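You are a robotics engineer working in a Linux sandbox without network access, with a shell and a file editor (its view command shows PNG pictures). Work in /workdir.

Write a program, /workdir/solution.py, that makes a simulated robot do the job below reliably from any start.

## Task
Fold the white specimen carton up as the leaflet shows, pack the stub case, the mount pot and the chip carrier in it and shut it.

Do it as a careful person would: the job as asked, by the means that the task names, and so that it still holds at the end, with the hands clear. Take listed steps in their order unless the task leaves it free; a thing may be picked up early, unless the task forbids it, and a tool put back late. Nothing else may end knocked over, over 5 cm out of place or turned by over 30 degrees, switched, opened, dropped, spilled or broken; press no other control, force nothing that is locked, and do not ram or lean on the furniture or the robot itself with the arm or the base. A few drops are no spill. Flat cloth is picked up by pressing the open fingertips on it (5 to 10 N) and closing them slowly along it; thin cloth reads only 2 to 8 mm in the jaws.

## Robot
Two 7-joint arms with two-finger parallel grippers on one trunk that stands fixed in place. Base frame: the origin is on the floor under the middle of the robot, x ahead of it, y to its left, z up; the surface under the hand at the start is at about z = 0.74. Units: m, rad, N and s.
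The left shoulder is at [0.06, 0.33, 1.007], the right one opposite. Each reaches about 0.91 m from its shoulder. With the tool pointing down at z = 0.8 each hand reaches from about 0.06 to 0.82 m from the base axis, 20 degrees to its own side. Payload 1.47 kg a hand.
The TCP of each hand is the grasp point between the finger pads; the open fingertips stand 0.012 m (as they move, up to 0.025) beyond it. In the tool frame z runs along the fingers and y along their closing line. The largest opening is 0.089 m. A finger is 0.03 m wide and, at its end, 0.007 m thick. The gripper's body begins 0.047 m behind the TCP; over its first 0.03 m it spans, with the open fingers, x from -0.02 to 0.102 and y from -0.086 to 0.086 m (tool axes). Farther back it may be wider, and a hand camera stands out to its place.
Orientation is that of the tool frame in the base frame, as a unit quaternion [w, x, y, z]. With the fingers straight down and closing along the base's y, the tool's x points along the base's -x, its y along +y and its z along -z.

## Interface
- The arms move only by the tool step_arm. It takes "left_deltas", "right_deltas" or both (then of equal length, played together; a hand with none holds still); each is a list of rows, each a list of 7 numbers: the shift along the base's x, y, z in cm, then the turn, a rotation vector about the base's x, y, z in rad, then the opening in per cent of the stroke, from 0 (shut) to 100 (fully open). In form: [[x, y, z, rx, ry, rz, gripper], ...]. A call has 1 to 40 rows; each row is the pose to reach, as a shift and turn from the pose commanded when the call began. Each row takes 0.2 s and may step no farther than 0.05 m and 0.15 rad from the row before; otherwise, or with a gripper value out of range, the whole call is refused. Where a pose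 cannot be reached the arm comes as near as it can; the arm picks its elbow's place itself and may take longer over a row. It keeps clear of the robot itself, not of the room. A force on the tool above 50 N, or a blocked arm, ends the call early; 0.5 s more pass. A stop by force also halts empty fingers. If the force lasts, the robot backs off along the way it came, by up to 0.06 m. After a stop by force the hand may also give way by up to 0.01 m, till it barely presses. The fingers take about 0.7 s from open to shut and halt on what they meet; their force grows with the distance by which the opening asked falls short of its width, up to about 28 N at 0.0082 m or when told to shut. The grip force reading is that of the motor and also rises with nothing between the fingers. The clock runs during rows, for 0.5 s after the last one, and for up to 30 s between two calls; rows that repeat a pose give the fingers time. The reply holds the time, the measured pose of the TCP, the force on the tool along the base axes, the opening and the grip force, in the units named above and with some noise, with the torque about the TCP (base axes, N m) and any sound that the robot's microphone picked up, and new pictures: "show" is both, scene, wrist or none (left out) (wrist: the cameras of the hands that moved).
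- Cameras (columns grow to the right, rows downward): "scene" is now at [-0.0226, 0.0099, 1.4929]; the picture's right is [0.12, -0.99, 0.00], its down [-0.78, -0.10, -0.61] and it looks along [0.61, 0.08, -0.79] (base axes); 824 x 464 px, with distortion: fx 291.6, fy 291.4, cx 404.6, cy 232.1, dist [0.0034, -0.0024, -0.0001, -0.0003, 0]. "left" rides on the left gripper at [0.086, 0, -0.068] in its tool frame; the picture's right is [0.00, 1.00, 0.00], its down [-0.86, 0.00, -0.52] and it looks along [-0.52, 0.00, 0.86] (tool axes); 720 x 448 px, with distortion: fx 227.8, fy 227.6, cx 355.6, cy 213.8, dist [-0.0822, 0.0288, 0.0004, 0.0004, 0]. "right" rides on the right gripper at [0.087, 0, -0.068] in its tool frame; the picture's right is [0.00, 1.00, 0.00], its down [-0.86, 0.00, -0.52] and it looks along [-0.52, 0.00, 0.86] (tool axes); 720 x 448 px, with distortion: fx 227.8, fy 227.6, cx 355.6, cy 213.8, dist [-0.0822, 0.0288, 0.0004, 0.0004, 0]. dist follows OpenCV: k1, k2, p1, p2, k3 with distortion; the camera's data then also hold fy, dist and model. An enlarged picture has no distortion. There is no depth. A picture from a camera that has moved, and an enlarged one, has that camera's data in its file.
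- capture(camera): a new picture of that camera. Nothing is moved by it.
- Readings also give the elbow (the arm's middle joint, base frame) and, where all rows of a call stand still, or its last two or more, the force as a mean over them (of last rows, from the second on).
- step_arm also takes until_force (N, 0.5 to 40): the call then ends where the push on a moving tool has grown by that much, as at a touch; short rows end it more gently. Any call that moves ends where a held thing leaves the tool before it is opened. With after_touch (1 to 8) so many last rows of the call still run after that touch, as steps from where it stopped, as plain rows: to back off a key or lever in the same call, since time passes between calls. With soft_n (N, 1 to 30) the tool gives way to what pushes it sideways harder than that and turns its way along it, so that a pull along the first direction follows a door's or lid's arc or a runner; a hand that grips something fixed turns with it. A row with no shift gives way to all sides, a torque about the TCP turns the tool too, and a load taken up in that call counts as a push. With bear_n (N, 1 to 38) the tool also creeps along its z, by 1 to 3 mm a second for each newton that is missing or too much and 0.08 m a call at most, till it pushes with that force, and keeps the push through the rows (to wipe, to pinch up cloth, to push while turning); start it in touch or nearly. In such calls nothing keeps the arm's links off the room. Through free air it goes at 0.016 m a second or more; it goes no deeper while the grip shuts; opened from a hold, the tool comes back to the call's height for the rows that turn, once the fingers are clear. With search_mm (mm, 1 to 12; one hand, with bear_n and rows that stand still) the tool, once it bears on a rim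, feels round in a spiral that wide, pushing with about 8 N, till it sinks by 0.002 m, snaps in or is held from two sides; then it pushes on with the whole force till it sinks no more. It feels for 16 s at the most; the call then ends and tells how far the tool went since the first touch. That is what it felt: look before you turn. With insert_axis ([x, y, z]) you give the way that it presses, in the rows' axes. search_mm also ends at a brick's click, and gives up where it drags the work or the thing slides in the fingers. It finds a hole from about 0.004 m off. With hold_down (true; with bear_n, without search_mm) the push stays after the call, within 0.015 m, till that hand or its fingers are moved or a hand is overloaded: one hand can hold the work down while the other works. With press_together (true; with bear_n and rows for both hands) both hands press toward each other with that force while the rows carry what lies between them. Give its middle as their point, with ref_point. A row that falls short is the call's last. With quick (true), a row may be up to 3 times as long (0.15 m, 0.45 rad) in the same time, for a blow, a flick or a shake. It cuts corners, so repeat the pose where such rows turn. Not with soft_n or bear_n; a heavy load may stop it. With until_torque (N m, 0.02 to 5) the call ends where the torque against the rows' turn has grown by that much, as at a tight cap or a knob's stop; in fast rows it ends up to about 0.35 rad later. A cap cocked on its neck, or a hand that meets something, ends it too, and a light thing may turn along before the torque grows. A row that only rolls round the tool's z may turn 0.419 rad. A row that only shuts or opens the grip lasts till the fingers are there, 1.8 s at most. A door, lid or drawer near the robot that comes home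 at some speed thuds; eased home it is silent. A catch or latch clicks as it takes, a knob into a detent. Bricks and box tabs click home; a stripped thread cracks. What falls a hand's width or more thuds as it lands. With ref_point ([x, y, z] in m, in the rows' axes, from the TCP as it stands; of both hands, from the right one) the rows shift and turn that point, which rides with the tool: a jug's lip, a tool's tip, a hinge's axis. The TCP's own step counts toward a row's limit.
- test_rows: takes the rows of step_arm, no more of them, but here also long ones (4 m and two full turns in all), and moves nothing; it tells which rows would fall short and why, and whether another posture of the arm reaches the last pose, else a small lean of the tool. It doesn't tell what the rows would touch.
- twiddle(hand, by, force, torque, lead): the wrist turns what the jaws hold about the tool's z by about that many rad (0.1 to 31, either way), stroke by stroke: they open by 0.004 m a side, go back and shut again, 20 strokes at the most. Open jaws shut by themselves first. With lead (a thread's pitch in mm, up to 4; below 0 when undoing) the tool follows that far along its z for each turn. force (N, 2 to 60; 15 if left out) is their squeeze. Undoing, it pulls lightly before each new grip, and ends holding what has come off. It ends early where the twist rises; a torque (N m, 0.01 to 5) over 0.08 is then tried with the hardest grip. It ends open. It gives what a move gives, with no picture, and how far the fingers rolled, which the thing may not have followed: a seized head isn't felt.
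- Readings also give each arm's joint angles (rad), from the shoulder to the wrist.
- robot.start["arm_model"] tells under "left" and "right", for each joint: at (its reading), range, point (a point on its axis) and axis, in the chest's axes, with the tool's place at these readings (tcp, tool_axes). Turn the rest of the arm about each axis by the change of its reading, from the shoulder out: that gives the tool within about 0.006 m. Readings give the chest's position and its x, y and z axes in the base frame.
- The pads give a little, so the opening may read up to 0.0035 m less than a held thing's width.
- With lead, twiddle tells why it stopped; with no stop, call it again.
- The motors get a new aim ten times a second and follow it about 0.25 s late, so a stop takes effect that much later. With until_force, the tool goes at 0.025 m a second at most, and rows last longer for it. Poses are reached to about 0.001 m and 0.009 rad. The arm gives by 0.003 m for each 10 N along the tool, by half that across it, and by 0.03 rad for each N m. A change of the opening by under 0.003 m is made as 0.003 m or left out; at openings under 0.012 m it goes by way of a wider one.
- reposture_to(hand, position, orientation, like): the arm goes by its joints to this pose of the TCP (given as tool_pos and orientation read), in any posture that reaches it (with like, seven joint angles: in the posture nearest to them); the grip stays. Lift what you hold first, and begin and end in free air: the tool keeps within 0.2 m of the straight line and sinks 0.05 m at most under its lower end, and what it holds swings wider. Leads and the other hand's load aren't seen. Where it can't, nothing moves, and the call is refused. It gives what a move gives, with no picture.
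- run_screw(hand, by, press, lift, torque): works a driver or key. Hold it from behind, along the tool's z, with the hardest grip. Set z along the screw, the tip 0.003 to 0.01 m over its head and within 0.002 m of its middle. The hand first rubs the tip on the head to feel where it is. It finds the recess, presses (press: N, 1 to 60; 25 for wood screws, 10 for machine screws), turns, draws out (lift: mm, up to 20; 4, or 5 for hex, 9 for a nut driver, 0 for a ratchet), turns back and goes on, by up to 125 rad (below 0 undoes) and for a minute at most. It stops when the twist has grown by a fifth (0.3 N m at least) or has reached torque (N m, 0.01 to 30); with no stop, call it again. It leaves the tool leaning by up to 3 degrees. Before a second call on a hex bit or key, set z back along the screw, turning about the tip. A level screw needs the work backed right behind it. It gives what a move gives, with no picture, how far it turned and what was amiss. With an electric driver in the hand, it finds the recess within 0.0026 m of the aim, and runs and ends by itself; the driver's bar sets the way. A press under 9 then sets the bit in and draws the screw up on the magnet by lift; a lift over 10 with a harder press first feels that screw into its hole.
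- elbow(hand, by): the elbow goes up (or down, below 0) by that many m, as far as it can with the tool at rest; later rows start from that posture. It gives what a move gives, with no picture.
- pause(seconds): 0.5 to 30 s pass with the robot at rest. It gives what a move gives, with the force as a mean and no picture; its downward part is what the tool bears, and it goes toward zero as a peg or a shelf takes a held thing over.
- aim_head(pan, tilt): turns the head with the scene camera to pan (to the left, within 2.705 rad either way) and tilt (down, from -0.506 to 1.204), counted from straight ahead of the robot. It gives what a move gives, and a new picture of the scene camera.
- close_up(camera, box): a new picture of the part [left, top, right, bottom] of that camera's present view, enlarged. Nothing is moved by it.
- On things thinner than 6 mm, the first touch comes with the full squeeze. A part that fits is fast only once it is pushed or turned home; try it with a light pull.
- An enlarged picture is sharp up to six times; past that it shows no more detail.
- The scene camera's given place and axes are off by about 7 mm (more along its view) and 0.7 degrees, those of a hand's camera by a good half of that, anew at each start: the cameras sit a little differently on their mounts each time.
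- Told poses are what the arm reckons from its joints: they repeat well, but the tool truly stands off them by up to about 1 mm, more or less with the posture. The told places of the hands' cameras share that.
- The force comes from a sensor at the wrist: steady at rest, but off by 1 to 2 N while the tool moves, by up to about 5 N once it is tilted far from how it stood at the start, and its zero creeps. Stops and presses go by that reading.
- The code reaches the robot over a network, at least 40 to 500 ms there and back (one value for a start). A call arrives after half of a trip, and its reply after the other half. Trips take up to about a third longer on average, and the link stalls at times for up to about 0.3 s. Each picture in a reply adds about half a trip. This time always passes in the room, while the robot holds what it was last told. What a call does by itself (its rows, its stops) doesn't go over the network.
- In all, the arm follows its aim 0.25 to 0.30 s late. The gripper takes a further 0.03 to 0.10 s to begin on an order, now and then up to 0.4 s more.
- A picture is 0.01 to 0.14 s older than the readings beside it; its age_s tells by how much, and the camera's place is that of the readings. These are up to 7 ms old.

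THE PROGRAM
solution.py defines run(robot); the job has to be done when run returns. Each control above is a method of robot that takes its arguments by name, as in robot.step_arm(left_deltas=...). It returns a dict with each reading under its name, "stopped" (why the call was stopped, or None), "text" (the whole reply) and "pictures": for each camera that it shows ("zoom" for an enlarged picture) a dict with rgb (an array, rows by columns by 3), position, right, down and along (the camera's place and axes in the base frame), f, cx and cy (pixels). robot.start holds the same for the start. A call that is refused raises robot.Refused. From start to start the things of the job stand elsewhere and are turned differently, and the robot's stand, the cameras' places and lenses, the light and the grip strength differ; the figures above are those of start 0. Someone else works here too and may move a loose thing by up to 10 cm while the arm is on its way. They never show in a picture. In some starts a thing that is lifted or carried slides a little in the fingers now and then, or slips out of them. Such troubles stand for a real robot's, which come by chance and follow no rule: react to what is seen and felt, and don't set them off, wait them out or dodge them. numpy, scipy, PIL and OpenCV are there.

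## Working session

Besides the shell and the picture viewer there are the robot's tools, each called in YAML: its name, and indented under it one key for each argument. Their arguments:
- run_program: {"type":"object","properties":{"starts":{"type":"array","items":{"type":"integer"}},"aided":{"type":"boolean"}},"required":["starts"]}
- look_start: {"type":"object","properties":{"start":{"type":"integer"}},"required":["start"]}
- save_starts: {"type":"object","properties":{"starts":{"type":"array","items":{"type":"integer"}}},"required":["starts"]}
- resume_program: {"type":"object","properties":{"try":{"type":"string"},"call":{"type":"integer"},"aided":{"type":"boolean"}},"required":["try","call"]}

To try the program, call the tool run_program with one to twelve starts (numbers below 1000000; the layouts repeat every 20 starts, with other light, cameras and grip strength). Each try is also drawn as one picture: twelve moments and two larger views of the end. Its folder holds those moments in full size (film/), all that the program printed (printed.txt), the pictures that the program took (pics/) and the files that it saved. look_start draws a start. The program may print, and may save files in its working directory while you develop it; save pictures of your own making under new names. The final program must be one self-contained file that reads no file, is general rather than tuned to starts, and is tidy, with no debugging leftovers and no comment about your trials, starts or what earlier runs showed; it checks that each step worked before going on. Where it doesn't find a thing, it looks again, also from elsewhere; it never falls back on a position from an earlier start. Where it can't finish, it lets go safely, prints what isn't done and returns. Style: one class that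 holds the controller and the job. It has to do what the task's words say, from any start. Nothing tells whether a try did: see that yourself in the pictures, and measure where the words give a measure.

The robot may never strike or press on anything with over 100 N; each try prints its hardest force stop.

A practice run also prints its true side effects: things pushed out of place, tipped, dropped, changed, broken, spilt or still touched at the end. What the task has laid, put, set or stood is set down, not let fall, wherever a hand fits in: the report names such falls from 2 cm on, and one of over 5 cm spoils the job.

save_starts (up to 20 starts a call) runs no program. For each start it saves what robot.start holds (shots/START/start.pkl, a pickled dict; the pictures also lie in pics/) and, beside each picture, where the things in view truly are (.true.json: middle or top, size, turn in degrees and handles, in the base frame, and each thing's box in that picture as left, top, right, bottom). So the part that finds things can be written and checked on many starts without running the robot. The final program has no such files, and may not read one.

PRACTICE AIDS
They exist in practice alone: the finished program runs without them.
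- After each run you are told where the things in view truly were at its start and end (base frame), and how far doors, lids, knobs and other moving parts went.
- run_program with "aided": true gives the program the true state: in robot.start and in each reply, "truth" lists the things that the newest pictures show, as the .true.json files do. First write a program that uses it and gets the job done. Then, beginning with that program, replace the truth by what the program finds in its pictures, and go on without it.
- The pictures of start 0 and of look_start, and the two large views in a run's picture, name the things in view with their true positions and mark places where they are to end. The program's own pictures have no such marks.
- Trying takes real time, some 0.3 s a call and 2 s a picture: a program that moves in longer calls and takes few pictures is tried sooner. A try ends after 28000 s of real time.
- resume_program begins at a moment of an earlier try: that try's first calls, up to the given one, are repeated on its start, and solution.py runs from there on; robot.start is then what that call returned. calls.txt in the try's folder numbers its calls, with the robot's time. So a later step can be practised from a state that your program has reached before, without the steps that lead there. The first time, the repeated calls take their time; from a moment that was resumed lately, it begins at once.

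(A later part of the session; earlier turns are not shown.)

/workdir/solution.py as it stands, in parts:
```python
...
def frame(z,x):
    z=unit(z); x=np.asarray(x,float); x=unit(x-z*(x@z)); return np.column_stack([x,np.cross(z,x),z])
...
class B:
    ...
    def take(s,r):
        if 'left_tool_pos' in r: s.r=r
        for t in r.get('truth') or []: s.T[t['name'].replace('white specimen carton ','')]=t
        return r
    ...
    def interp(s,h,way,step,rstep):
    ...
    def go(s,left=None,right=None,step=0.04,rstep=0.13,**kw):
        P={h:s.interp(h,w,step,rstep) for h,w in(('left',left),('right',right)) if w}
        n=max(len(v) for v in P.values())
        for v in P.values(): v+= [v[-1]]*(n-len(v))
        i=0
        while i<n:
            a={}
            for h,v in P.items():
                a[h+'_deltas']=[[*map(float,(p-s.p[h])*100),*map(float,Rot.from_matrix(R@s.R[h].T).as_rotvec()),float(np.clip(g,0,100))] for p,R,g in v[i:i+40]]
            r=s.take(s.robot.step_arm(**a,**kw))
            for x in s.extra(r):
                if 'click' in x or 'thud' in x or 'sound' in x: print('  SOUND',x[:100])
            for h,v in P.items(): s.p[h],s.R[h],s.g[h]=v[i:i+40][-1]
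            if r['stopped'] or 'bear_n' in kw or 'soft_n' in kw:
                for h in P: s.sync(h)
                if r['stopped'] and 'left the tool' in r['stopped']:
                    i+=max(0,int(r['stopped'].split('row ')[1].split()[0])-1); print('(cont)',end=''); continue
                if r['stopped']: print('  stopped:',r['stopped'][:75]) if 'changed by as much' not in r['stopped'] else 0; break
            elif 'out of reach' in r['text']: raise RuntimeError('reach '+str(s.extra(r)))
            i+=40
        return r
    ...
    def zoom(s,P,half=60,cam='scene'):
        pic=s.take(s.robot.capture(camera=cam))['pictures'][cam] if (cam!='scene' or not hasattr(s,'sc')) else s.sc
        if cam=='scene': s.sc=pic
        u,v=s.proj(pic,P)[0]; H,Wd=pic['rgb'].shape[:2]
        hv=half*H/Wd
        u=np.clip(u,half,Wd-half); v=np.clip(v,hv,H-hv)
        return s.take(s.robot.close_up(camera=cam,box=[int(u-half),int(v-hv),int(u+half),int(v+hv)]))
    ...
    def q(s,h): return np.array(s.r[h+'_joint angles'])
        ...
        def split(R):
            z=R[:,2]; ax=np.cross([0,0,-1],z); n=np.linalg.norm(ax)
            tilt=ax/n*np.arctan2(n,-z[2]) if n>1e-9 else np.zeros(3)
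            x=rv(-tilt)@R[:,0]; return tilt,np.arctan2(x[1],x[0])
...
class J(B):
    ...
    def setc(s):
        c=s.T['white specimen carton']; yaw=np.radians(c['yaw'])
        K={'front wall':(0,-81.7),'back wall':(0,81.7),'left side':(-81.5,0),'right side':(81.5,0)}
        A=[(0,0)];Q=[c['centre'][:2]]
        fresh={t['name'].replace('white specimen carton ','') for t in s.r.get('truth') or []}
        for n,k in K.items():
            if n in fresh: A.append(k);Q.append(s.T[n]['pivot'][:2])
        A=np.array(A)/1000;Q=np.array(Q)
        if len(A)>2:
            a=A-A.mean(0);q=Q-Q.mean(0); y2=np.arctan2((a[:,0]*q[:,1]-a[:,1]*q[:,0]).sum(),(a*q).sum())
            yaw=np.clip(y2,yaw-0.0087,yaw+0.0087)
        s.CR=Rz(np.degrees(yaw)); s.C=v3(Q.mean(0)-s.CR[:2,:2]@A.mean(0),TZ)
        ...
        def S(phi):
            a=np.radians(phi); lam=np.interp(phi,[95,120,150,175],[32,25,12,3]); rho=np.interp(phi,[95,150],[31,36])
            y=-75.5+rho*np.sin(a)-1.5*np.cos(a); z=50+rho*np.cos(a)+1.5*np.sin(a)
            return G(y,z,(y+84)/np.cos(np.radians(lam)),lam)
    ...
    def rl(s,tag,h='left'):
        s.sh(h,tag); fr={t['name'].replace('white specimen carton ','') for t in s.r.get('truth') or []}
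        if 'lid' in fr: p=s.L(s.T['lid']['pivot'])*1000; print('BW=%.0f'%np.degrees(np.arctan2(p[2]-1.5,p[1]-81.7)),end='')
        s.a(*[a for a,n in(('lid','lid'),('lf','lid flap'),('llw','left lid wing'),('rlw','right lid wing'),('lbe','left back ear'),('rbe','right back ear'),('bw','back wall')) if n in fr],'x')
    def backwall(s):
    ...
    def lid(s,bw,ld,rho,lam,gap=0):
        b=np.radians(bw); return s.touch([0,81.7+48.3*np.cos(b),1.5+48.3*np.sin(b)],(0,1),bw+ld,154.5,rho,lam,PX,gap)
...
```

```bash
mkdir -p /workdir/src; cd /workdir/src
cat > a_head.py <<'E'
"""Fold the specimen carton, pack three items in it and shut it.

Lengths are in mm and angles in degrees. The carton's frame has its origin on the table under
the middle of the carton's base, y toward the lid, z up and x toward the far side wall.
"""
import cv2
import numpy as np
from scipy.optimize import least_squares
from scipy.spatial.transform import Rotation

LEFT, RIGHT = 'left', 'right'
OTHER = {LEFT: RIGHT, RIGHT: LEFT}
SIDE = {LEFT: 1, RIGHT: -1}
UP = np.array([0.0, 0.0, 1.0])
FAR, NEAR, BACK, FRONT = (1, 0), (-1, 0), (0, 1), (0, -1)
EASY = {LEFT: FRONT, RIGHT: BACK}  # where each hand's camera points with a relaxed wrist
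STROKE = 89.0
CARD = 3.0

# Half the thickness of the shut fingers (second row) at heights above their tip (first row).
FINGERS = np.array([[0, 8.9, 9, 42, 50, 58, 62, 65], [6, 6, 13, 13, 19, 33, 50, 56]])


def turn(axis, degrees):
    return Rotation.from_rotvec(np.radians(degrees) * np.asarray(axis, float)).as_matrix()


def point(xy, z=0.0):
    return np.array([xy[0], xy[1], z], float)


def sincos(degrees):
    return np.sin(np.radians(degrees)), np.cos(np.radians(degrees))


def tool(camera, lean=(0, 0)):
    """Fingers down, the camera toward `camera`, the wrist leaning by `lean` toward x and y."""
    x = point(camera) / np.hypot(*camera)
    return turn([-lean[1], lean[0], 0], 1) @ np.column_stack([x, np.cross(-UP, x), -UP])


class Failed(Exception):
    """A step of the job could not be done."""


E
cat > b_ctrl.py <<'E'
class CartonJob:
    def __init__(self, robot):
        self.robot = robot
        self.reply = robot.start
        self.arms = robot.start['arm_model']
        self.chest = np.array(robot.start['chest position'])
        self.aim = {}  # per hand: commanded position, rotation and opening
        self.pressing = {}  # per hand that holds the work down: its sideways correction
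        for hand in (LEFT, RIGHT):
            self.aim[hand] = (None, None, min(STROKE, 1000 * self.reply[hand + '_grip_width']))
            self.sync(hand)
        self.origin = np.array([0.0, 0.0, 740.0])
        self.yaw = 0.0
        self.angles = dict.fromkeys(PANELS, 0.0)
        self.mounts = {camera: np.zeros(6) for camera in ('scene', LEFT, RIGHT)}
        self.clicks = 0

    # ------------------------------------------------------------------ frames and readings

    @property
    def axes(self):
        return turn(UP, self.yaw)

    def to_world(self, local):
        return self.origin + np.asarray(local, float) @ self.axes.T

    def to_carton(self, world):
        return (np.asarray(world, float) - self.origin) @ self.axes

    def measured(self, hand):
        w, x, y, z = self.reply[hand + '_orientation']
        return 1000 * np.array(self.reply[hand + '_tool_pos']), Rotation.from_quat([x, y, z, w]).as_matrix()

    def opening(self, hand):
        return 1000 * self.reply[hand + '_grip_width']

    def force(self, hand):
        return np.array(self.reply[hand + '_ft_force']) @ self.axes

    @staticmethod
    def finger_length(opening):
        return 25 - 12 * (opening / STROKE) ** 2

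    def tip(self, hand):
        position, rotation = self.measured(hand)
        return self.to_carton(position + rotation[:, 2] * self.finger_length(self.opening(hand)))

    def pose(self, tip, rotation, opening=0.0):
        """The hand's pose that puts the fingertips' middle at `tip`, given in the carton's frame."""
        rotation = self.axes @ rotation
        return self.to_world(tip) - rotation[:, 2] * self.finger_length(opening), rotation, opening

    def shifted(self, hand, shift=(0, 0, 0), opening=None):
        position, rotation, now = self.aim[hand]
        return position + self.axes @ shift, rotation, now if opening is None else opening

    def sync(self, hand):
        self.aim[hand] = (*self.measured(hand), self.aim[hand][2])

    def call(self, control, **arguments):
        reply = getattr(self.robot, control)(**arguments)
        if 'left_tool_pos' in reply:
            self.reply = reply
        self.clicks += sum(line.count('click') for line in reply['text'].split('\n') if 'heard' in line)
        return reply

    # ------------------------------------------------------------------ moving

    def rows(self, hand, way, step):
        rows = []
        position, rotation, opening = self.aim[hand]
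        for goal in way:
            spin = Rotation.from_matrix(goal[1] @ rotation.T).as_rotvec(degrees=True)
            count = max(1, int(np.ceil(max(np.linalg.norm(goal[0] - position) / step,
                                           np.linalg.norm(spin) / 7.5) - 1e-6)))
            rows += [(position + u * (goal[0] - position), turn(spin, u) @ rotation,
                      opening + u * (goal[2] - opening)) for u in np.arange(1, count + 1) / count]
            position, rotation, opening = goal
        return rows

    def move_both(self, ways, step=40.0, **options):
        """Take each hand through its poses. Returns why the motion stopped early, or None."""
        rows = {hand: self.rows(hand, way, step) for hand, way in ways.items()}
        count = max(map(len, rows.values()))
        rows = {hand: way + way[-1:] * (count - len(way)) for hand, way in rows.items()}
        done = 0
        while done < count:
            deltas = {}
            for hand, way in rows.items():
                start, facing, _ = self.aim[hand]
                deltas[hand + '_deltas'] = [
                    [*((position - start) / 10).tolist(),
                     *Rotation.from_matrix(rotation @ facing.T).as_rotvec().tolist(),
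                     float(np.clip(100 * opening / STROKE, 0, 100))]
                    for position, rotation, opening in way[done:done + 40]]
            reply = self.call('step_arm', **deltas, **options)
            stop = reply['stopped']
            for hand, way in rows.items():
                self.aim[hand] = way[done:done + 40][-1]
                if stop or 'bear_n' in options:
                    self.sync(hand)
            if stop and 'left the tool' in stop:
                done += max(0, int(stop.split('row ')[1].split()[0]) - 1)
            elif stop:
                return stop
            elif 'out of reach' in reply['text']:
                raise Failed('a pose is out of reach')
            else:
                done += 40
        return None

    def move(self, hand, way, step=40.0, **options):
        return self.move_both({hand: way}, step, **options)

    def stay(self, hand, rows):
        return [self.aim[hand]] * rows

    def kinematics(self, hand, joints):
        """The tool's position (m), rotation and Jacobian at these joint angles."""
        arm = self.arms[hand]
        axes = np.array(arm['axis'])
        turns = Rotation.from_rotvec(axes * (joints - arm['at'])[:, None]).as_matrix()
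        rotation, shift = np.eye(3), np.zeros(3)
        points, directions = [], []
        for pivot, axis, spin in zip(np.array(arm['point']) + self.chest, axes, turns):
            points.append(rotation @ pivot + shift)
            directions.append(rotation @ axis)
            shift = shift + rotation @ (pivot - spin @ pivot)
            rotation = rotation @ spin
        position = rotation @ (arm['tcp'] + self.chest) + shift
        jacobian = np.vstack([np.cross(directions, position - np.array(points)).T, np.transpose(directions)])
        return position, rotation @ np.transpose(arm['tool_axes']), jacobian

    def posture(self, hand, pose):
        """Joint angles for a pose with the elbow up, and how far (mm) they fall short of it."""
        arm = self.arms[hand]
        low, high = np.transpose(arm['range'])
        goal = pose[0] / 1000
        away = goal - self.chest - arm['point'][0]
        weights = np.array([1, 1, 1, 0.3, 0.3, 0.3])
        found = []
        for roll in (-2, 0, 2):
            joints = np.array([np.arctan2(away[1], away[0]) * arm['axis'][0][2], 0.4, 0, 1.6, 0, 1.2, roll])
            for count in range(40):
                position, rotation, jacobian = self.kinematics(hand, joints)
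                error = weights * np.r_[goal - position, Rotation.from_matrix(pose[1] @ rotation.T).as_rotvec()]
                jacobian = jacobian * weights[:, None]
                inverse = jacobian.T @ np.linalg.inv(jacobian @ jacobian.T + 1e-4 * np.eye(6))
                wish = np.clip(low + 0.4 - joints, 0, None) - np.clip(joints - high + 0.4, 0, None)
                wish[2] -= joints[2] * (count < 30)
                change = inverse @ error + 0.3 * (wish - inverse @ jacobian @ wish)
                joints = np.clip(joints + change / max(1, np.abs(change).max() / 0.3), low + 0.03, high - 0.03)
            short = 1000 * np.linalg.norm(error)
            found.append((short + 0.1 * abs(joints[6]) + 0.1 * abs(joints[2]), short, joints))
        _, short, joints = min(found, key=lambda entry: entry[0])
        return joints, short

    def travel(self, hand, xy, rotation, opening=0.0, z=110.0):
        """Rise, then go through free air to a point over the work, ending with the elbow up."""
        goal = self.pose(point(xy, z), rotation, opening)
        rise = self.origin[2] + 135 - self.aim[hand][0][2]
        if rise > 2:
            self.move(hand, [self.shifted(hand, UP * rise)])
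        x, y, z, w = Rotation.from_matrix(goal[1]).as_quat().tolist()
        self.call('reposture_to', hand=hand, position=(goal[0] / 1000).tolist(), orientation=[w, x, y, z],
                  like=self.posture(hand, goal)[0].tolist())
        self.sync(hand)
        if np.linalg.norm(self.aim[hand][0] - goal[0]) > 2 or abs(opening - self.aim[hand][2]) > 1:
            self.move(hand, [goal])
        self.aim[hand] = goal

    def park(self, *hands):
        for hand in hands or (LEFT, RIGHT):
            spot = self.to_carton([330, 370 * SIDE[hand], 0])
            if np.linalg.norm(self.tip(hand) - point(spot, 180)) > 30:
                self.travel(hand, spot, self.axes.T @ tool(EASY[hand]), self.aim[hand][2], 180)

    def press(self, hand, way, force):
        self.pressing.setdefault(hand, np.zeros(3))
        self.move(hand, way, step=2, bear_n=force, hold_down=True, insert_axis=[0, 0, -1])

    def hold(self, hand, xy, rotation, force, opening=0.0, z=CARD, bias=(0, 0)):
        """Come down on the carton and keep it pressed to the table without pushing it aside."""
        self.move(hand, [self.pose(point(xy, z + 12), rotation, opening)])
        rest = self.force(hand)
        self.move(hand, [self.pose(point(xy, z - 6), rotation, opening)], until_force=2)
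        self.press(hand, self.stay(hand, 4), force)
        self.pressing[hand] = point((self.force(hand) - rest)[:2] + bias) / 1.5
        self.press(hand, [self.shifted(hand, self.pressing[hand])] * 3, force)

    def release(self, hand, rise=55.0):
        back = 16 * UP - self.pressing.pop(hand, np.zeros(3))
        self.move(hand, [self.shifted(hand, back), self.shifted(hand, back + rise * UP)], step=8)
        self.sync(hand)

E
cat > d_fold.py <<'E'
    # ------------------------------------------------------------------ single flaps

    def lift_edge(self, hand, hinge, out, length, rotation, top=50):
        """Push on a flat flap's edge and carry it up along its arc, so that it rests raised."""
        hinge, out = point(hinge), point(out)

        def beside(radius, z):
            return self.pose(hinge + out * (radius + 6) + UP * z, rotation)

        self.move(hand, [beside(length + 4, 8)])
        self.move(hand, [beside(length + 4, -2)], until_force=2)
        z = self.tip(hand)[2]
        z = z - 2.5 if z > -1.5 else -2
        self.move(hand, [beside(length + 4, z), beside(length - 2, z)], step=2.5)
        push = dict(bear_n=14, insert_axis=(-self.axes @ out).tolist())
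        self.move(hand, self.stay(hand, 3), **push)
        arc = [length * (UP * s - out * (1 - c)) for s, c in zip(*sincos(np.linspace(0, top, 21)[1:]))]
        self.move(hand, [self.shifted(hand, shift) for shift in arc], **push)
        self.move(hand, [self.shifted(hand, 30 * out)], step=10)
        self.sync(hand)

    def crease(self, hand, hinge, out, length, camera, angle, lean=0):
        """Bend a raised flap over to `angle` and let it spring back slowly."""
        hinge, out = point(hinge), point(out)

        def behind(now):
            s, c = sincos(now)
            radius = length - np.interp(now, [angle - 35, angle - 10], [21, 13])
            tilt = np.interp(now, [70, 115], [0, lean])
            z = max(2, length * s - 19.5) if now <= 90 else 1.5 + radius * s - 1.5 * c
            along = np.linspace(0, length, 200)
            height = 1.5 + along * s - 1.5 * c - z
            gaps = along * c + 1.5 * s + np.interp(height, *FINGERS) - height * sincos(tilt)[0]
            reach = radius * c + 6 if now > 135 else gaps[height >= 0].max()
            return self.pose(hinge + out * reach + UP * z, tool(camera, tilt * out))

        way = [self.pose(hinge + out * (length + 17) + UP * z, tool(camera)) for z in (25, 2.5)]
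        angles = np.r_[np.arange(18, angle, 6), angle, np.arange(angle, 110, -5), np.arange(110, 66, -2)]
        self.move(hand, way + [behind(now) for now in angles], step=10)
        self.move(hand, [self.shifted(hand, 8 * out), self.shifted(hand, 12 * out + 60 * UP)], step=20)

    def fold_flap(self, name, hand, camera, spot, holding, angle, lean=0):
        """One hand holds the carton down at `spot` while the other folds the flap."""
        hinge, out, length = FLAPS[name]
        holder = OTHER[hand]
        self.park(hand)
        self.travel(holder, spot, holding)
        self.travel(hand, np.add(hinge, np.multiply(out, length + 10)), tool(camera))
        self.locate()
        self.hold(holder, spot, holding, 30, bias=np.multiply(out, 4))
        self.locate()
        self.lift_edge(hand, hinge, out, length, tool(camera))
        self.crease(hand, hinge, out, length, camera, angle, lean)
        self.release(holder)
        self.note(name)

    # ------------------------------------------------------------------ the tray

    def fold_sides(self):
        self.fold_flap('far side', RIGHT, BACK, (-49.5, 0), tool(FRONT, (0, 25)), 146)
        self.fold_flap('near side', LEFT, FRONT, (49.5, 0), tool(BACK, (0, -25)), 146)

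    def fold_ear(self, hand, across, along, gap):
        """One finger sweeps the ear round and pinches it to its wall, which the other finger backs."""
        rotation = tool(EASY[hand])

        def jaws(inner, y, outer, z=10):
            return self.pose([across * (inner + outer) / 2, along * y, z], rotation, outer - inner)

        self.travel(hand, (across * 127, along * 124), rotation)
        self.locate()
        sweep = [(127, 124, 127), (105, 124, 119), (85, 122, 116), (68, 113, 116),
                 (58, 100, 116), (54, 85, 116), (54, 65, 116), (58, 50, 116)]
        self.move(hand, [jaws(*row) for row in sweep], step=12)
        pinch = [(63, 47, 113), (68, 45, 110), (72, 45, 104), (76, 45, 98), (77, 45, 91)] + [(85, 45, 85)] * 4
        self.move(hand, [jaws(min(inner, 85 - gap), y, outer) for inner, y, outer in pinch])
        leave = [(72, 45, 90), (66, 45, 96), (58, 47, 102), (54, 52, 108), (50, 62, 114), (50, 80, 114),
                 (50, 96, 114)]
        self.move(hand, [jaws(min(inner, 85 - gap), y, outer) for inner, y, outer in leave]
                  + [jaws(50, 96, 114, 85)], step=12)
        self.note('ear')

    def fold_ears(self):
        for hand, along, spot, gap in ((RIGHT, -1, (0, 200), 26), (LEFT, 1, (0, -160), 8)):
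            holder = OTHER[hand]
            self.park(hand)
            self.travel(holder, spot, tool(EASY[holder]), STROKE)
            self.locate()
            self.hold(holder, spot, tool(EASY[holder]), 20, STROKE)
            for across in (1, -1):
                self.fold_ear(hand, across, along, gap)
            self.release(holder)
            self.park(holder)

    def astride(self, y, z, opening=0.0, lean=0.0):
        """The right hand over the front wall, with the tip of its inner finger at y and z."""
        s, c = sincos(lean)
        return self.pose([0, y - opening / 2 * c, z - opening / 2 * s], tool(FAR, (0, -lean)), opening)

    def raise_front(self):
        holding = tool(FAR, (0, 25))
        self.travel(LEFT, (0, 45), holding)
        self.travel(RIGHT, (0, -192), tool(FAR))
        self.locate()
        self.hold(LEFT, (0, 45), holding, 30, bias=(0, -2))
        self.locate()
        self.lift_edge(RIGHT, (0, -130), FRONT, 51, tool(FAR), top=58)
        under = [(-200, 20), (-200, 2.5), (-190, 2.5), (-184, 10), (-175, 20), (-164, 28), (-154, 36),
                 (-141, 47), (-126, 58), (-106, 66, 0, 8), (-86, 68, 0, 15), (-70, 66, 0, 20), (-60, 62, 0, 20)]
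        self.move(RIGHT, [self.astride(*row) for row in under], step=5.5)
        self.release(LEFT)
        self.note('front up')

    def square_sides(self):
        """Press both back ears down with the open left hand, which pulls the sides upright."""
        rotation = tool(BACK, (0, 6))

        def on_ears(x, z):
            return self.pose([0, 77, z], rotation, min(STROKE, 2 * (x - 6)))

        self.move(LEFT, [self.pose([0, 77, 85], tool(FAR, (0, 25)))]
                  + [self.pose([0, 77, 85], tool(sincos(90 - spin)[::1], (0, 25 - 19 * spin / 90)))
                     for spin in (30, 60)] + [self.pose([0, 77, 85], rotation, STROKE)])
        self.locate()
        arc = zip(*sincos(np.r_[np.arange(72, 92.1, 2), 92, 92]))
        self.move(LEFT, [on_ears(51, 57)] + [on_ears(81.5 + 42 * c - 44.5 * s, 1 + 42 * s + 44.5 * c) for s, c in arc])
        self.note('squared')

    def roll_over(self):
        """The outer finger backs the front wall while the inner one folds the inner wall down."""
        self.move(RIGHT, [self.astride(*row) for row in
                          ((-52, 57, 0, 15), (-47, 50, 0, 10), (-46, 44, 0, 5), (-46, 50))], step=4)
        self.move(RIGHT, [self.astride(-46, 51, opening) for opening in range(6, 61, 6)]
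                  + [self.astride(-46, 50, 60, lean) for lean in range(0, 31, 5)]
                  + [self.astride(-45, 50, 55, 32), self.astride(-45, 49, 50, 32)])
        self.note('tilted')
        way = []
        for angle in range(95, 151, 5):
            s, c = sincos(angle)
            lean = np.interp(angle, [95, 120, 150], [32, 25, 12])
            radius = np.interp(angle, [95, 150], [31, 36])
            y = -75.5 + radius * s - 1.5 * c
            way.append(self.astride(y, 50 + radius * c + 1.5 * s, (y + 84) / sincos(lean)[1], lean))
        self.move(RIGHT, way)
        self.note('150')

    def seat_tabs(self):
        """Pinch the inner wall against the front wall, which brings its tabs to their slots."""
        self.move(LEFT, [self.shifted(LEFT, UP * rise, opening) for rise, opening in ((5, 69), (12, 85), (50, 85))],
                  step=5)
        holding = tool(FAR, (0, 28))
        self.move(LEFT, [self.pose([0, 77 + 13 * spin / 90, 85], tool(sincos(spin), (0, 6 + 22 * spin / 90)))
                         for spin in (30, 60, 90)] + [self.pose([0, 25, 60], holding)])
        self.hold(LEFT, (0, 25), holding, 35)
        self.locate()
        self.move(RIGHT, [self.astride(*row) for row in ((-56, 12, 28, 3), (-58, 7, 26, 2), (-61, 6, 23, 1))], step=3)
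        for y, z in ((-64, 7), (-67, 9), (-70, 11), (-73, 13), (-74.5, 14)):
            self.move(RIGHT, [self.astride(y, z, y + 84)] * 2)
        self.note('pinched')
        self.move(RIGHT, [self.astride(-74.5, 8, 9.5)] * 2, step=2)
        self.move(RIGHT, [self.astride(-71, 8, 16)] + [self.astride(-68, 8, 22)] * 3)
        self.move(RIGHT, [self.astride(*row) for row in ((-55, 8, 40), (-40, 30, 60), (-40, 90, 60))], step=10)
        self.release(LEFT)
        self.note('seated')

    def click_tabs(self):
        self.travel(LEFT, (0, 160), tool(FAR), z=130)
        self.travel(RIGHT, (0, -75), tool(FAR))
        self.locate()
        self.move(RIGHT, [self.pose([0, -75, 60], tool(FAR))])
        self.move(RIGHT, [self.pose([0, -75, 44], tool(FAR))], until_force=3)
        for force in (10, 28):
            self.press(RIGHT, self.stay(RIGHT, 7), force)
        self.release(RIGHT)
        self.note('clicked %d' % self.clicks)

    def fold_front(self):
        self.raise_front()
        self.square_sides()
        self.roll_over()
        self.seat_tabs()
        self.click_tabs()

    # ------------------------------------------------------------------ the lid

    def fold_lid_flaps(self):
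        """The wings rest square, to drop in by themselves; the flap stays springy, to hold the lid."""
        self.fold_flap('far wing', LEFT, FRONT, (-66, 220), tool(BACK, (-15, -20)), 182)
        self.fold_flap('near wing', RIGHT, BACK, (55, 220), tool(FRONT, (0, 25)), 182, 25)
        self.fold_flap('flap', LEFT, FAR, (0, 142), tool(FAR, (0, -8)), 148, 25)

    def on_lid(self, wall, lid, radius, lean):
        """The shut left fingers touching the lid's outside, `radius` from its hinge."""
        s, c = sincos(wall + lid)
        along, normal = np.array([c, s]), np.array([s, -c])
        heights = np.r_[0, np.arange(9, 120.0)]
        s, c = sincos(lean)
        side = np.outer(heights, [s, c]) + np.outer(np.interp(heights, *FINGERS), [-c, s])
        beside = (radius + side @ along <= 154.5) | (heights == 0)
        s, c = sincos(wall)
        tip = [81.7 + 48.3 * c, 1.5 + 48.3 * s] + radius * along + (1.5 - (side @ normal)[beside].min()) * normal
        return self.pose([0, *tip], tool(FAR, (0, lean)))

    def raise_lid(self):
        """Crease the back wall by lifting the lid by its flap, then get under the lid and push it over."""
        lean = 90 - self.angles['flap']
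        rotation, holding = tool(FAR, (0, lean)), tool(FAR, (0, -48))
        grip = np.array([0, 283, 1.5]) - 13 * rotation[:, 2]
        above = grip - 90 * rotation[:, 2]
        self.travel(LEFT, above, rotation, 36, above[2])
        self.travel(RIGHT, (0, -76), holding)
        self.locate()
        self.hold(RIGHT, (0, -76), holding, 20, z=55)
        self.locate()
        self.move(LEFT, [self.pose(grip - 6 * rotation[:, 2], rotation, 36)]
                  + [self.pose(grip, rotation, opening) for opening in (24, 12, 6, 0, 0, 0)])
        hinge = np.array([0, 81.7, 1.5])

        def swung(angle, pull, back=0, opening=0):
            swing = turn([1, 0, 0], angle)
            position, facing, _ = self.pose(hinge + swing @ (grip - hinge + [0, pull, 0]), swing @ rotation)
            return position - back * facing[:, 2], facing, opening

        self.move(LEFT, [swung(angle, 3) for angle in range(0, 61, 3)]
                  + [swung(angle, (angle - 18) / 20) for angle in range(57, 17, -3)])
        self.move(LEFT, [swung(18, 0, 0, 12), swung(18, 0, 0, 22), swung(18, 0, 0, 36), swung(18, 0, 50, 36)], step=15)
        self.note('lid raised')
        round_flap = [(320, 130, 15), (330, 100, 30), (325, 40, 45)]
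        self.move(LEFT, [self.pose([0, y, z], tool(FAR, (0, lean))) for y, z, lean in round_flap])
        under = [self.pose([0, y, 7], tool(FAR, (0, 45))) for y in (305, 270)]
        arc = [(12, 0, 135, 45), (20, 0, 135, 45), (27, 3, 135, 45), (35, 8, 135, 45), (44, 14, 130, 45),
               (52, 22, 120, 45), (60, 28, 95, 42), (70, 28, 60, 37), (80, 25, 30, 30), (88, 22, 15, 25)]
        self.move(LEFT, under + [self.on_lid(*row) for row in arc], step=11)
        self.note('back up')
        over = [(90, 40, 25, 20), (90, 48, 45, 20), (90, 55, 72, 20), (90, 64, 70, 20), (90, 70, 69, 20)]
        self.move(LEFT, [self.on_lid(*row) for row in over], step=5)
        self.note('lid 70')

    def tuck_lid(self):
        """The finger on the front wall rolls upright and so guides the flap in behind that wall."""
        edge = self.to_world([0, -80, 51])
        position, rotation, _ = self.aim[RIGHT]
        rolls = [turn(self.axes[:, 0], -angle) for angle in np.r_[np.linspace(2, 31, 15), 31]]
        self.move(RIGHT, [(edge + roll @ (position - edge), roll @ rotation, 0) for roll in rolls],
                  bear_n=14, hold_down=True, insert_axis=[0, 0, -1])
        self.note('rolled')
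        self.move(LEFT, [self.on_lid(90, lid, 68, 20) for lid in (75, 80, 84)], step=3)
        self.note('lid 84')
        self.pressing.pop(RIGHT)
        self.move(RIGHT, [self.shifted(RIGHT, shift) for shift in ((0, -2, 12), (0, -15, 20), (0, -90, 50))], step=8)
        self.move(LEFT, [self.on_lid(90, lid, 66, 20) for lid in (86, 87, 88, 89, 90, 90)])
        self.note('lid 90')
        self.move(LEFT, [self.shifted(LEFT, 6 * UP), self.shifted(LEFT, 40 * UP)], step=4)

E
sed -i 's/tool(sincos(90 - spin)\[::1\],/tool(sincos(90 - spin),/' d_fold.py
cat > a_model.py <<'E'
def mirrored(half):
    return half + [(-x, y) for x, y in reversed(half)]


# The blank's panels, parents first: parent, a point of the hinge, the way the panel runs from it, outline.
PANELS = {
    'base': (None, (0, 0), BACK, mirrored([(81.5, -81.7), (81.5, 81.7)])),
    'front': ('base', (0, -81.7), FRONT, mirrored([(83, -130), (83, -81.7)])),
    'top': ('front', (0, -130), FRONT, mirrored([(83, -136), (83, -130)])),
    'inner': ('top', (0, -136), FRONT, mirrored([(28, -181), (28, -184), (63, -184), (63, -181), (76.5, -181),
                                                 (79.5, -136)])),
    'back': ('base', (0, 81.7), BACK, mirrored([(81, 81.7), (81, 130)])),
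    'lid': ('back', (0, 130), BACK, mirrored([(77, 130), (77, 283)])),
    'flap': ('lid', (0, 283), BACK, mirrored([(71, 283), (59, 322)])),
}
for _side, _sign in (('far', 1), ('near', -1)):
    for _name, _parent, (_x, _y), _out, _outline in (
            ('side', 'base', (81.5, 0), (_sign, 0), [(81.5, -78), (130.5, -78), (130.5, 78), (81.5, 78)]),
            ('front ear', _side + ' side', (106, -78), FRONT,
             [(84.5, -136.5), (118, -136.5), (128.5, -118), (128.5, -78), (84.5, -78)]),
            ('back ear', _side + ' side', (106, 78), BACK,
             [(84.5, 78), (128.5, 78), (128.5, 113), (118, 132), (84.5, 132)]),
            ('wing', 'lid', (77, 220), (_sign, 0),
             [(77, 135), (95, 140), (108, 155), (117, 178), (117, 261), (77, 277)])):
        PANELS[f'{_side} {_name}'] = (_parent, (_sign * _x, _y), _out,
                                      [(_sign * x, y) for x, y in _outline[::_sign]])

# Flaps that are lifted off the table by their edge: middle of the hinge, way out, length.
FLAPS = {'far side': ((81.5, 0), FAR, 49), 'near side': ((-81.5, 0), NEAR, 49),
         'far wing': ((77, 220), FAR, 40), 'near wing': ((-77, 220), NEAR, 40), 'flap': ((0, 283), BACK, 39)}


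E
cat > dev0.py <<'E'

import pickle, time
NAMES={'left side':'near side','right side':'far side','left front ear':'near front ear','right front ear':'far front ear','left back ear':'near back ear','right back ear':'far back ear','front wall':'front','wall top':'top','inner wall':'inner','back wall':'back','lid':'lid','lid flap':'flap','left lid wing':'near wing','right lid wing':'far wing'}
SH={'near side':'ns','far side':'fs','near front ear':'nfe','far front ear':'ffe','near back ear':'nbe','far back ear':'fbe','front':'fw','top':'wt','inner':'iw','back':'bw','lid':'lid','flap':'lf','near wing':'nw','far wing':'fwg'}
class Dev(CartonJob):
    def __init__(s,robot):
        s.T={}; s.fresh=set(); s.ncall=0; s.logf=open('log.txt','w'); s.nrec=0; s.t0=time.time(); s.shots=[]
        s.eat(robot.start); CartonJob.__init__(s,robot)
    def eat(s,r):
        if r.get('truth'):
            s.fresh=set()
            for t in r['truth']:
                n=t['name'].replace('white specimen carton ',''); n=NAMES.get(n,n); s.T[n]=t; s.fresh.add(n)
    def call(s,control,**a):
        s.ncall+=1; r=CartonJob.call(s,control,**a); s.eat(r)
        if r.get('stopped') and 'changed by as much' not in r['stopped']: s.log('  !stop',r['stopped'][:110])
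        for l in r['text'].split('\n'):
            if 'heard' in l or 'out of reach' in l or 'other arm' in l: s.log('  !',l[:160])
        return r
    def log(s,*a): print(*a,file=s.logf,flush=True)
    def true_pose(s):
        if 'white specimen carton' not in s.T: return None
        c=s.T['white specimen carton']; yaw=np.radians(c['yaw'])
        K={'front':(0,-81.7),'back':(0,81.7),'near side':(-81.5,0),'far side':(81.5,0)}
        if abs(s.T.get('back',{}).get('now',9))<0.5 and abs(s.T['lid']['now'])<0.5: K['lid']=(0,130); K['flap']=(0,283)
        A=[(0,0)];Q=[c['centre'][:2]]
        for n,k in K.items():
            if n in s.fresh: A.append(k);Q.append(s.T[n]['pivot'][:2])
        A=np.array(A,float);Q=1000*np.array(Q)
        if len(A)>2:
            a=A-A.mean(0);q=Q-Q.mean(0); y2=np.arctan2((a[:,0]*q[:,1]-a[:,1]*q[:,0]).sum(),(a*q).sum())
            yaw=np.clip(y2,yaw-0.0087,yaw+0.0087)
        yaw=np.degrees(yaw); return np.r_[Q.mean(0)-turn(UP,yaw)[:2,:2]@A.mean(0),yaw]
    def true_angles(s): return {n:s.T[n]['now'] for n in SH if n in s.T}
    def note(s,tag):
        p=s.true_pose(); o='%-11s c%d t%.0f'%(tag,s.ncall,s.reply['time'])
        for h in(LEFT,RIGHT): o+=' %s%s F%s w%.0f'%(h[0].upper(),np.round(s.tip(h)).astype(int).tolist(),np.round(s.force(h)).astype(int).tolist(),s.opening(h))
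        if p is not None:
            o+=' | %.0f,%.0f,%.1f t%s '%(*s.to_carton([p[0],p[1],740])[:2],p[2]-s.yaw,s.T['white specimen carton'].get('tilt'))
            o+=' '.join('%s%s%.0f'%(SH[n],'=' if n in s.fresh else '~',v) for n,v in s.true_angles().items() if abs(v)>1)
        s.log(o.replace(', ',','))
    def record(s,pics,tag=''):
        s.nrec+=1
        P={k:{a:(b if a!='rgb' else cv2.imencode('.png',b)[1]) for a,b in v.items()} for k,v in pics.items()}
        pickle.dump(dict(pics=P,pose=s.true_pose(),angles=s.true_angles(),fresh=set(s.fresh),truth=dict(s.T),tag=tag,est=(s.origin.copy(),s.yaw,dict(s.angles)),mounts=dict(s.mounts),reply={k:v for k,v in s.reply.items() if k not in('pictures','truth')},ncall=s.ncall),open('rec%03d.pkl'%s.nrec,'wb'))
E
cat > x1.py <<'E'
class X(Dev):
    def locate(s,tag='',cams=(LEFT,RIGHT)):
        pics={c:s.call('capture',camera=c)['pictures'][c] for c in cams}
        p=s.true_pose(); s.origin[:2]=p[:2]; s.yaw=p[2]; s.angles.update(s.true_angles()); s.record(pics,tag)
    def drag(s,x,y,yaw):
        spots={LEFT:(0,180),RIGHT:(0,-40)}; R=tool(FAR)
        for h in spots: s.travel(h,spots[h],R)
        s.locate('drag')
        for h in spots:
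            s.move(h,[s.pose(point(spots[h],12),R)]); s.move(h,[s.pose(point(spots[h],-5),R)],until_force=2); s.note('touch')
        push=dict(bear_n=14,insert_axis=[0,0,-1])
        s.move_both({h:s.stay(h,5) for h in spots},**push); s.note('pressed')
        tips={h:s.tip(h) for h in spots}; a=np.r_[s.origin[:2],s.yaw]; b=np.array([x,y,yaw]); ways={h:[] for h in spots}
        for u in np.r_[np.linspace(0,1,25)[1:],1]:
            c=a+u*(b-a); s.origin[:2]=c[:2]; s.yaw=c[2]
            for h in spots: ways[h].append(s.pose(tips[h],R))
        s.move_both(ways,**push); s.note('dragged')
        s.move_both({h:[s.shifted(h,15*UP),s.shifted(h,100*UP)] for h in spots},step=10); s.note('up')
        s.locate('dragged')
GOAL={13:(520,-150),3:(490,-130),7:(400,-40),8:(365,-150),14:(520,-50)}
def run(robot):
    s=X(robot)
    try:
        p=s.true_pose(); s.origin[:2]=p[:2]; s.yaw=p[2]
        n=min(((.518,-.119,3),(.402,.092,7),(.347,-.154,8),(.603,-.215,13),(.551,.079,14)),key=lambda e:np.hypot(e[0]*1000-p[0],e[1]*1000-p[1]))[2]
        s.park(); s.call('aim_head',pan=0,tilt=0.95); s.locate('survey',('scene',))
        s.drag(*GOAL[n],0); s.park(); s.locate('survey',('scene',))
        for cam in(FAR,FRONT,BACK):
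            s.travel(LEFT,(0,230),tool(cam),z=120); s.travel(RIGHT,(0,-100),tool(cam),z=120); s.locate('cal')
        s.fold_sides(); s.fold_ears(); s.fold_front(); s.fold_lid_flaps(); s.park(); s.locate('parked',('scene',)); s.raise_lid(); s.tuck_lid(); s.park(); s.locate('end',('scene',)); s.note('end')
    except Exception as e:
        import traceback; s.note('EXC'); s.log(traceback.format_exc()[-700:])
    s.log('real',time.time()-s.t0)
E
cat > mk.sh <<'E'
#!/bin/bash
cd /workdir/src; python3 - "$@" <<'P'
import sys,os
h=open('a_head.py').read(); i=h.index('def turn(')
s=h[:i]+open('a_model.py').read()+h[i:]
for f in('b_ctrl.py','c_see.py','d_fold.py','e_pack.py','f_job.py'):
    if os.path.exists(f): s+=open(f).read()
for f in sys.argv[1:]: s+=open(f).read()
open('../solution.py','w').write(s)
P
python3 -m py_compile ../solution.py
E
chmod +x mk.sh; ./mk.sh dev0.py x1.py; cd ..; python3 - <<'E'
import solution as S,pickle,numpy as np,time
class R: start=pickle.load(open('shots/3/start.pkl','rb'))
j=S.CartonJob(R); j.origin[:2]=490,-130
for h in('left','right'):
    t=time.time(); q,e=j.posture(h,j.pose([0,0,110],S.tool(S.FAR))); print(q.round(2),e,time.time()-t)
    p,Rr,_=j.kinematics(h,np.array(R.start[h+'_joint angles'])); print(p,R.start[h+'_tool_pos'])
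print(S.tool(S.sincos(0)),S.tool(S.BACK)); 
E
```

```text
[ 0.82  0.63 -0.    1.43  0.    1.09  0.82] 4.056273252853422e-13 0.031748294830322266
[0.43171422 0.16432167 1.01073779] [0.4319, 0.1646, 1.0106]
[ 0.44  0.13 -0.    2.16  0.    0.85  0.43] 2.7465826199656075e-13 0.028365612030029297
[ 0.41092632 -0.21140143  1.05847999] [0.4115, -0.2122, 1.0581]
[[ 0.  1.  0.]
 [ 1.  0.  0.]
 [ 0.  0. -1.]] [[ 0.  1.  0.]
 [ 1.  0.  0.]
 [ 0.  0. -1.]]
```

run_program:
  starts: [3,7]
  aided: true

```text
start 3: the program ran to its end; ended at 139 s after 77 calls; force stops 0; side effects: post box is still touched; post box left side is still touched; picture: runs/043_start3/film.png
truly, at the start (base frame, m): white specimen carton middle [0.518, -0.119, 0.741], turned 33.0 degrees; stub case middle [0.626, 0.115, 0.75], turned 6.0 degrees; white specimen carton inside top [0.517, -0.118, 0.743], turned 33.0 degrees; mount pot middle [0.694, 0.001, 0.75], turned -157.0 degrees; chip carrier middle [0.739, -0.104, 0.749], turned 53.0 degrees; white specimen carton right lid wing middle [0.484, 0.108, 0.741], turned to 0.0 degrees (shut 90.0, open 0.0); white specimen carton lid flap middle [0.354, 0.134, 0.741], turned to 0.0 degrees (shut 90.0, open 0.0); white specimen carton lid middle [0.406, 0.054, 0.741], turned to 0.0 degrees (shut 90.0, open 0.0); white specimen carton left side middle [0.429, -0.177, 0.741], turned to 0.0 degrees (shut 90.0, open 0.0); white specimen carton right back ear middle [0.549, 0.026, 0.741], turned to 0.0 degrees (shut 90.0, open 0.0); white specimen carton left front ear middle [0.488, -0.267, 0.741], turned to -0.0 degrees (shut 90.0, open 0.0); white specimen carton left lid wing middle [0.324, 0.004, 0.741], turned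 to 0.0 degrees (shut 90.0, open 0.0); white specimen carton back wall middle [0.46, -0.031, 0.741], turned to 0.0 degrees (shut 90.0, open 0.0); white specimen carton left back ear middle [0.372, -0.089, 0.741], turned to 0.0 degrees (shut 90.0, open 0.0); white specimen carton front wall middle [0.576, -0.208, 0.741], turned to -0.0 degrees (shut 90.0, open 0.0); white specimen carton wall top middle [0.59, -0.231, 0.741], turned to 0.0 degrees (shut 90.0, open 0.0)
truly, at the end (base frame, m): white specimen carton middle [0.512, -0.128, 0.741], turned 17.0 degrees; stub case middle [0.626, 0.115, 0.75], turned 6.0 degrees; white specimen carton inside top [0.512, -0.127, 0.743], turned 17.0 degrees; mount pot middle [0.694, 0.001, 0.75], turned -157.0 degrees; chip carrier middle [0.739, -0.104, 0.749], turned 53.0 degrees; white specimen carton left side middle [0.448, -0.148, 0.761], turned to 126.1 degrees (shut 90.0, open 0.0); white specimen carton right side middle [0.598, -0.102, 0.764], turned to 69.2 degrees (shut 90.0, open 0.0); white specimen carton right front ear middle [0.631, -0.204, 0.764], turned to -1.2 degrees (shut 90.0, open 0.0); white specimen carton left back ear middle [0.417, -0.048, 0.761], turned to 0.0 degrees (shut 90.0, open 0.0); white specimen carton front wall middle [0.544, -0.229, 0.742], turned to 0.0 degrees (shut 90.0, open 0.0); white specimen carton left front ear middle [0.48, -0.251, 0.761], turned to 0.0 degrees (shut 90.0, open 0.0); white specimen carton right back ear middle [0.568, -0.001, 0.764], turned to -1.2 degrees (shut 90.0, open 0.0); white specimen carton back wall middle [0.481, -0.027, 0.741], turned to 0.0 degrees (shut 90.0, open 0.0); white specimen carton wall top middle [0.552, -0.255, 0.742], turned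 to -0.0 degrees (shut 90.0, open 0.0); white specimen carton inner wall middle [0.56, -0.281, 0.742], turned to -0.0 degrees (shut 90.0, open 0.0); white specimen carton left lid wing middle [0.359, 0.044, 0.742], turned to 0.1 degrees (shut 90.0, open 0.0)
truly, parts that move: white specimen carton right lid wing turns from 90 (shut) to 0 (open) degrees: 0 at the start, 0 to 0.1 on the way, 0.1 at the end; white specimen carton lid flap turns from 90 (shut) to 0 (open) degrees: 0 at the start, 0 to 0 on the way, 0 at the end; white specimen carton lid turns from 90 (shut) to 0 (open) degrees: 0 at the start, 0 to 0 on the way, -0 at the end; white specimen carton left side turns from 90 (shut) to 0 (open) degrees: 0 at the start, 0 to 126.1 on the way, 126.1 at the end; white specimen carton right back ear turns from 90 (shut) to 0 (open) degrees: 0 at the start, -1.3 to 0 on the way, -1.2 at the end; white specimen carton left front ear turns from 90 (shut) to 0 (open) degrees: -0 at the start, -0 to -0 on the way, 0 at the end; white specimen carton left lid wing turns from 90 (shut) to 0 (open) degrees: 0 at the start, 0 to 0.1 on the way, 0.1 at the end; white specimen carton back wall turns from 90 (shut) to 0 (open) degrees: 0 at the start, 0 to 0 on the way, 0 at the end

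start 7: the program ran to its end; ended at 604 s after 294 calls; force stops 0; side effects: none; picture: runs/043_start7/film.png
truly, at the start (base frame, m): white specimen carton middle [0.402, 0.092, 0.741], turned 27.0 degrees; stub case middle [0.588, 0.152, 0.75], turned 101.0 degrees; white specimen carton inside top [0.401, 0.093, 0.743], turned 27.0 degrees; mount pot middle [0.655, 0.048, 0.75], turned -128.0 degrees; chip carrier middle [0.574, -0.116, 0.749], turned 92.0 degrees; white specimen carton right back ear middle [0.449, 0.233, 0.741], turned to 0.0 degrees (shut 90.0, open 0.0); white specimen carton right lid wing middle [0.393, 0.322, 0.741], turned to 0.0 degrees (shut 90.0, open 0.0); white specimen carton back wall middle [0.355, 0.186, 0.741], turned to 0.0 degrees (shut 90.0, open 0.0); white specimen carton lid middle [0.309, 0.276, 0.741], turned to 0.0 degrees (shut 90.0, open 0.0); white specimen carton right side middle [0.497, 0.139, 0.741], turned to -0.0 degrees (shut 90.0, open 0.0); white specimen carton inner wall middle [0.474, -0.051, 0.741], turned to 0.0 degrees (shut 90.0, open 0.0); white specimen carton wall top middle [0.462, -0.027, 0.741], turned to 0.0 degrees (shut 90.0, open 0.0); white specimen carton front wall middle [0.45, -0.003, 0.741], turned to -0.0 degrees (shut 90.0, open 0.0); white specimen carton lid flap middle [0.266, 0.362, 0.741], turned to -0.0 degrees (shut 90.0, open 0.0); white specimen carton left front ear middle [0.356, -0.052, 0.741], turned to -0.0 degrees (shut 90.0, open 0.0); white specimen carton left lid wing middle [0.223, 0.236, 0.741], turned to 0.0 degrees (shut 90.0, open 0.0)
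truly, at the end (base frame, m): white specimen carton middle [0.423, -0.041, 0.741], turned 7.0 degrees; stub case middle [0.588, 0.152, 0.75], turned 101.0 degrees; white specimen carton inside top [0.423, -0.04, 0.743], turned 7.0 degrees; mount pot middle [0.655, 0.048, 0.75], turned -128.0 degrees; chip carrier middle [0.579, -0.127, 0.762], turned 99.0 degrees; new target middle [0.54, -0.37, 0.759], turned -90.0 degrees; white specimen carton wall top middle [0.437, -0.158, 0.777], turned to 49.9 degrees (shut 90.0, open 0.0); white specimen carton inner wall middle [0.434, -0.137, 0.792], turned to 59.6 degrees (shut 90.0, open 0.0); white specimen carton left front ear middle [0.372, -0.128, 0.773], turned to 86.0 degrees (shut 90.0, open 0.0); white specimen carton front wall middle [0.435, -0.14, 0.758], turned to 41.8 degrees (shut 90.0, open 0.0); white specimen carton lid middle [0.41, 0.068, 0.855], turned to 41.8 degrees (shut 90.0, open 0.0); white specimen carton lid flap middle [0.412, 0.047, 0.938], turned to 68.6 degrees (shut 90.0, open 0.0); white specimen carton left lid wing middle [0.334, 0.04, 0.857], turned to 84.9 degrees (shut 90.0, open 0.0); white specimen carton right front ear middle [0.493, -0.114, 0.773], turned to 85.2 degrees (shut 90.0, open 0.0); white specimen carton right lid wing middle [0.49, 0.058, 0.857], turned to 86.0 degrees (shut 90.0, open 0.0); white specimen carton left side middle [0.335, -0.052, 0.764], turned to 71.9 degrees (shut 90.0, open 0.0)
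truly, parts that move: white specimen carton right back ear turns from 90 (shut) to 0 (open) degrees: 0 at the start, -1.2 to 172 on the way, 87.2 at the end; white specimen carton right lid wing turns from 90 (shut) to 0 (open) degrees: 0 at the start, 0 to 142.8 on the way, 86 at the end; white specimen carton back wall turns from 90 (shut) to 0 (open) degrees: 0 at the start, -1.1 to 91.5 on the way, 81.6 at the end; white specimen carton lid turns from 90 (shut) to 0 (open) degrees: 0 at the start, 0 to 72.8 on the way, 41.8 at the end; white specimen carton right side turns from 90 (shut) to 0 (open) degrees: -0 at the start, -0 to 103.2 on the way, 72.5 at the end; white specimen carton inner wall turns from 90 (shut) to 0 (open) degrees: 0 at the start, 0 to 107.4 on the way, 59.6 at the end; white specimen carton wall top turns from 90 (shut) to 0 (open) degrees: 0 at the start, -0.1 to 93.8 on the way, 49.9 at the end; white specimen carton front wall turns from 90 (shut) to 0 (open) degrees: -0 at the start, -1.1 to 90.8 on the way, 41.8 at the end
```

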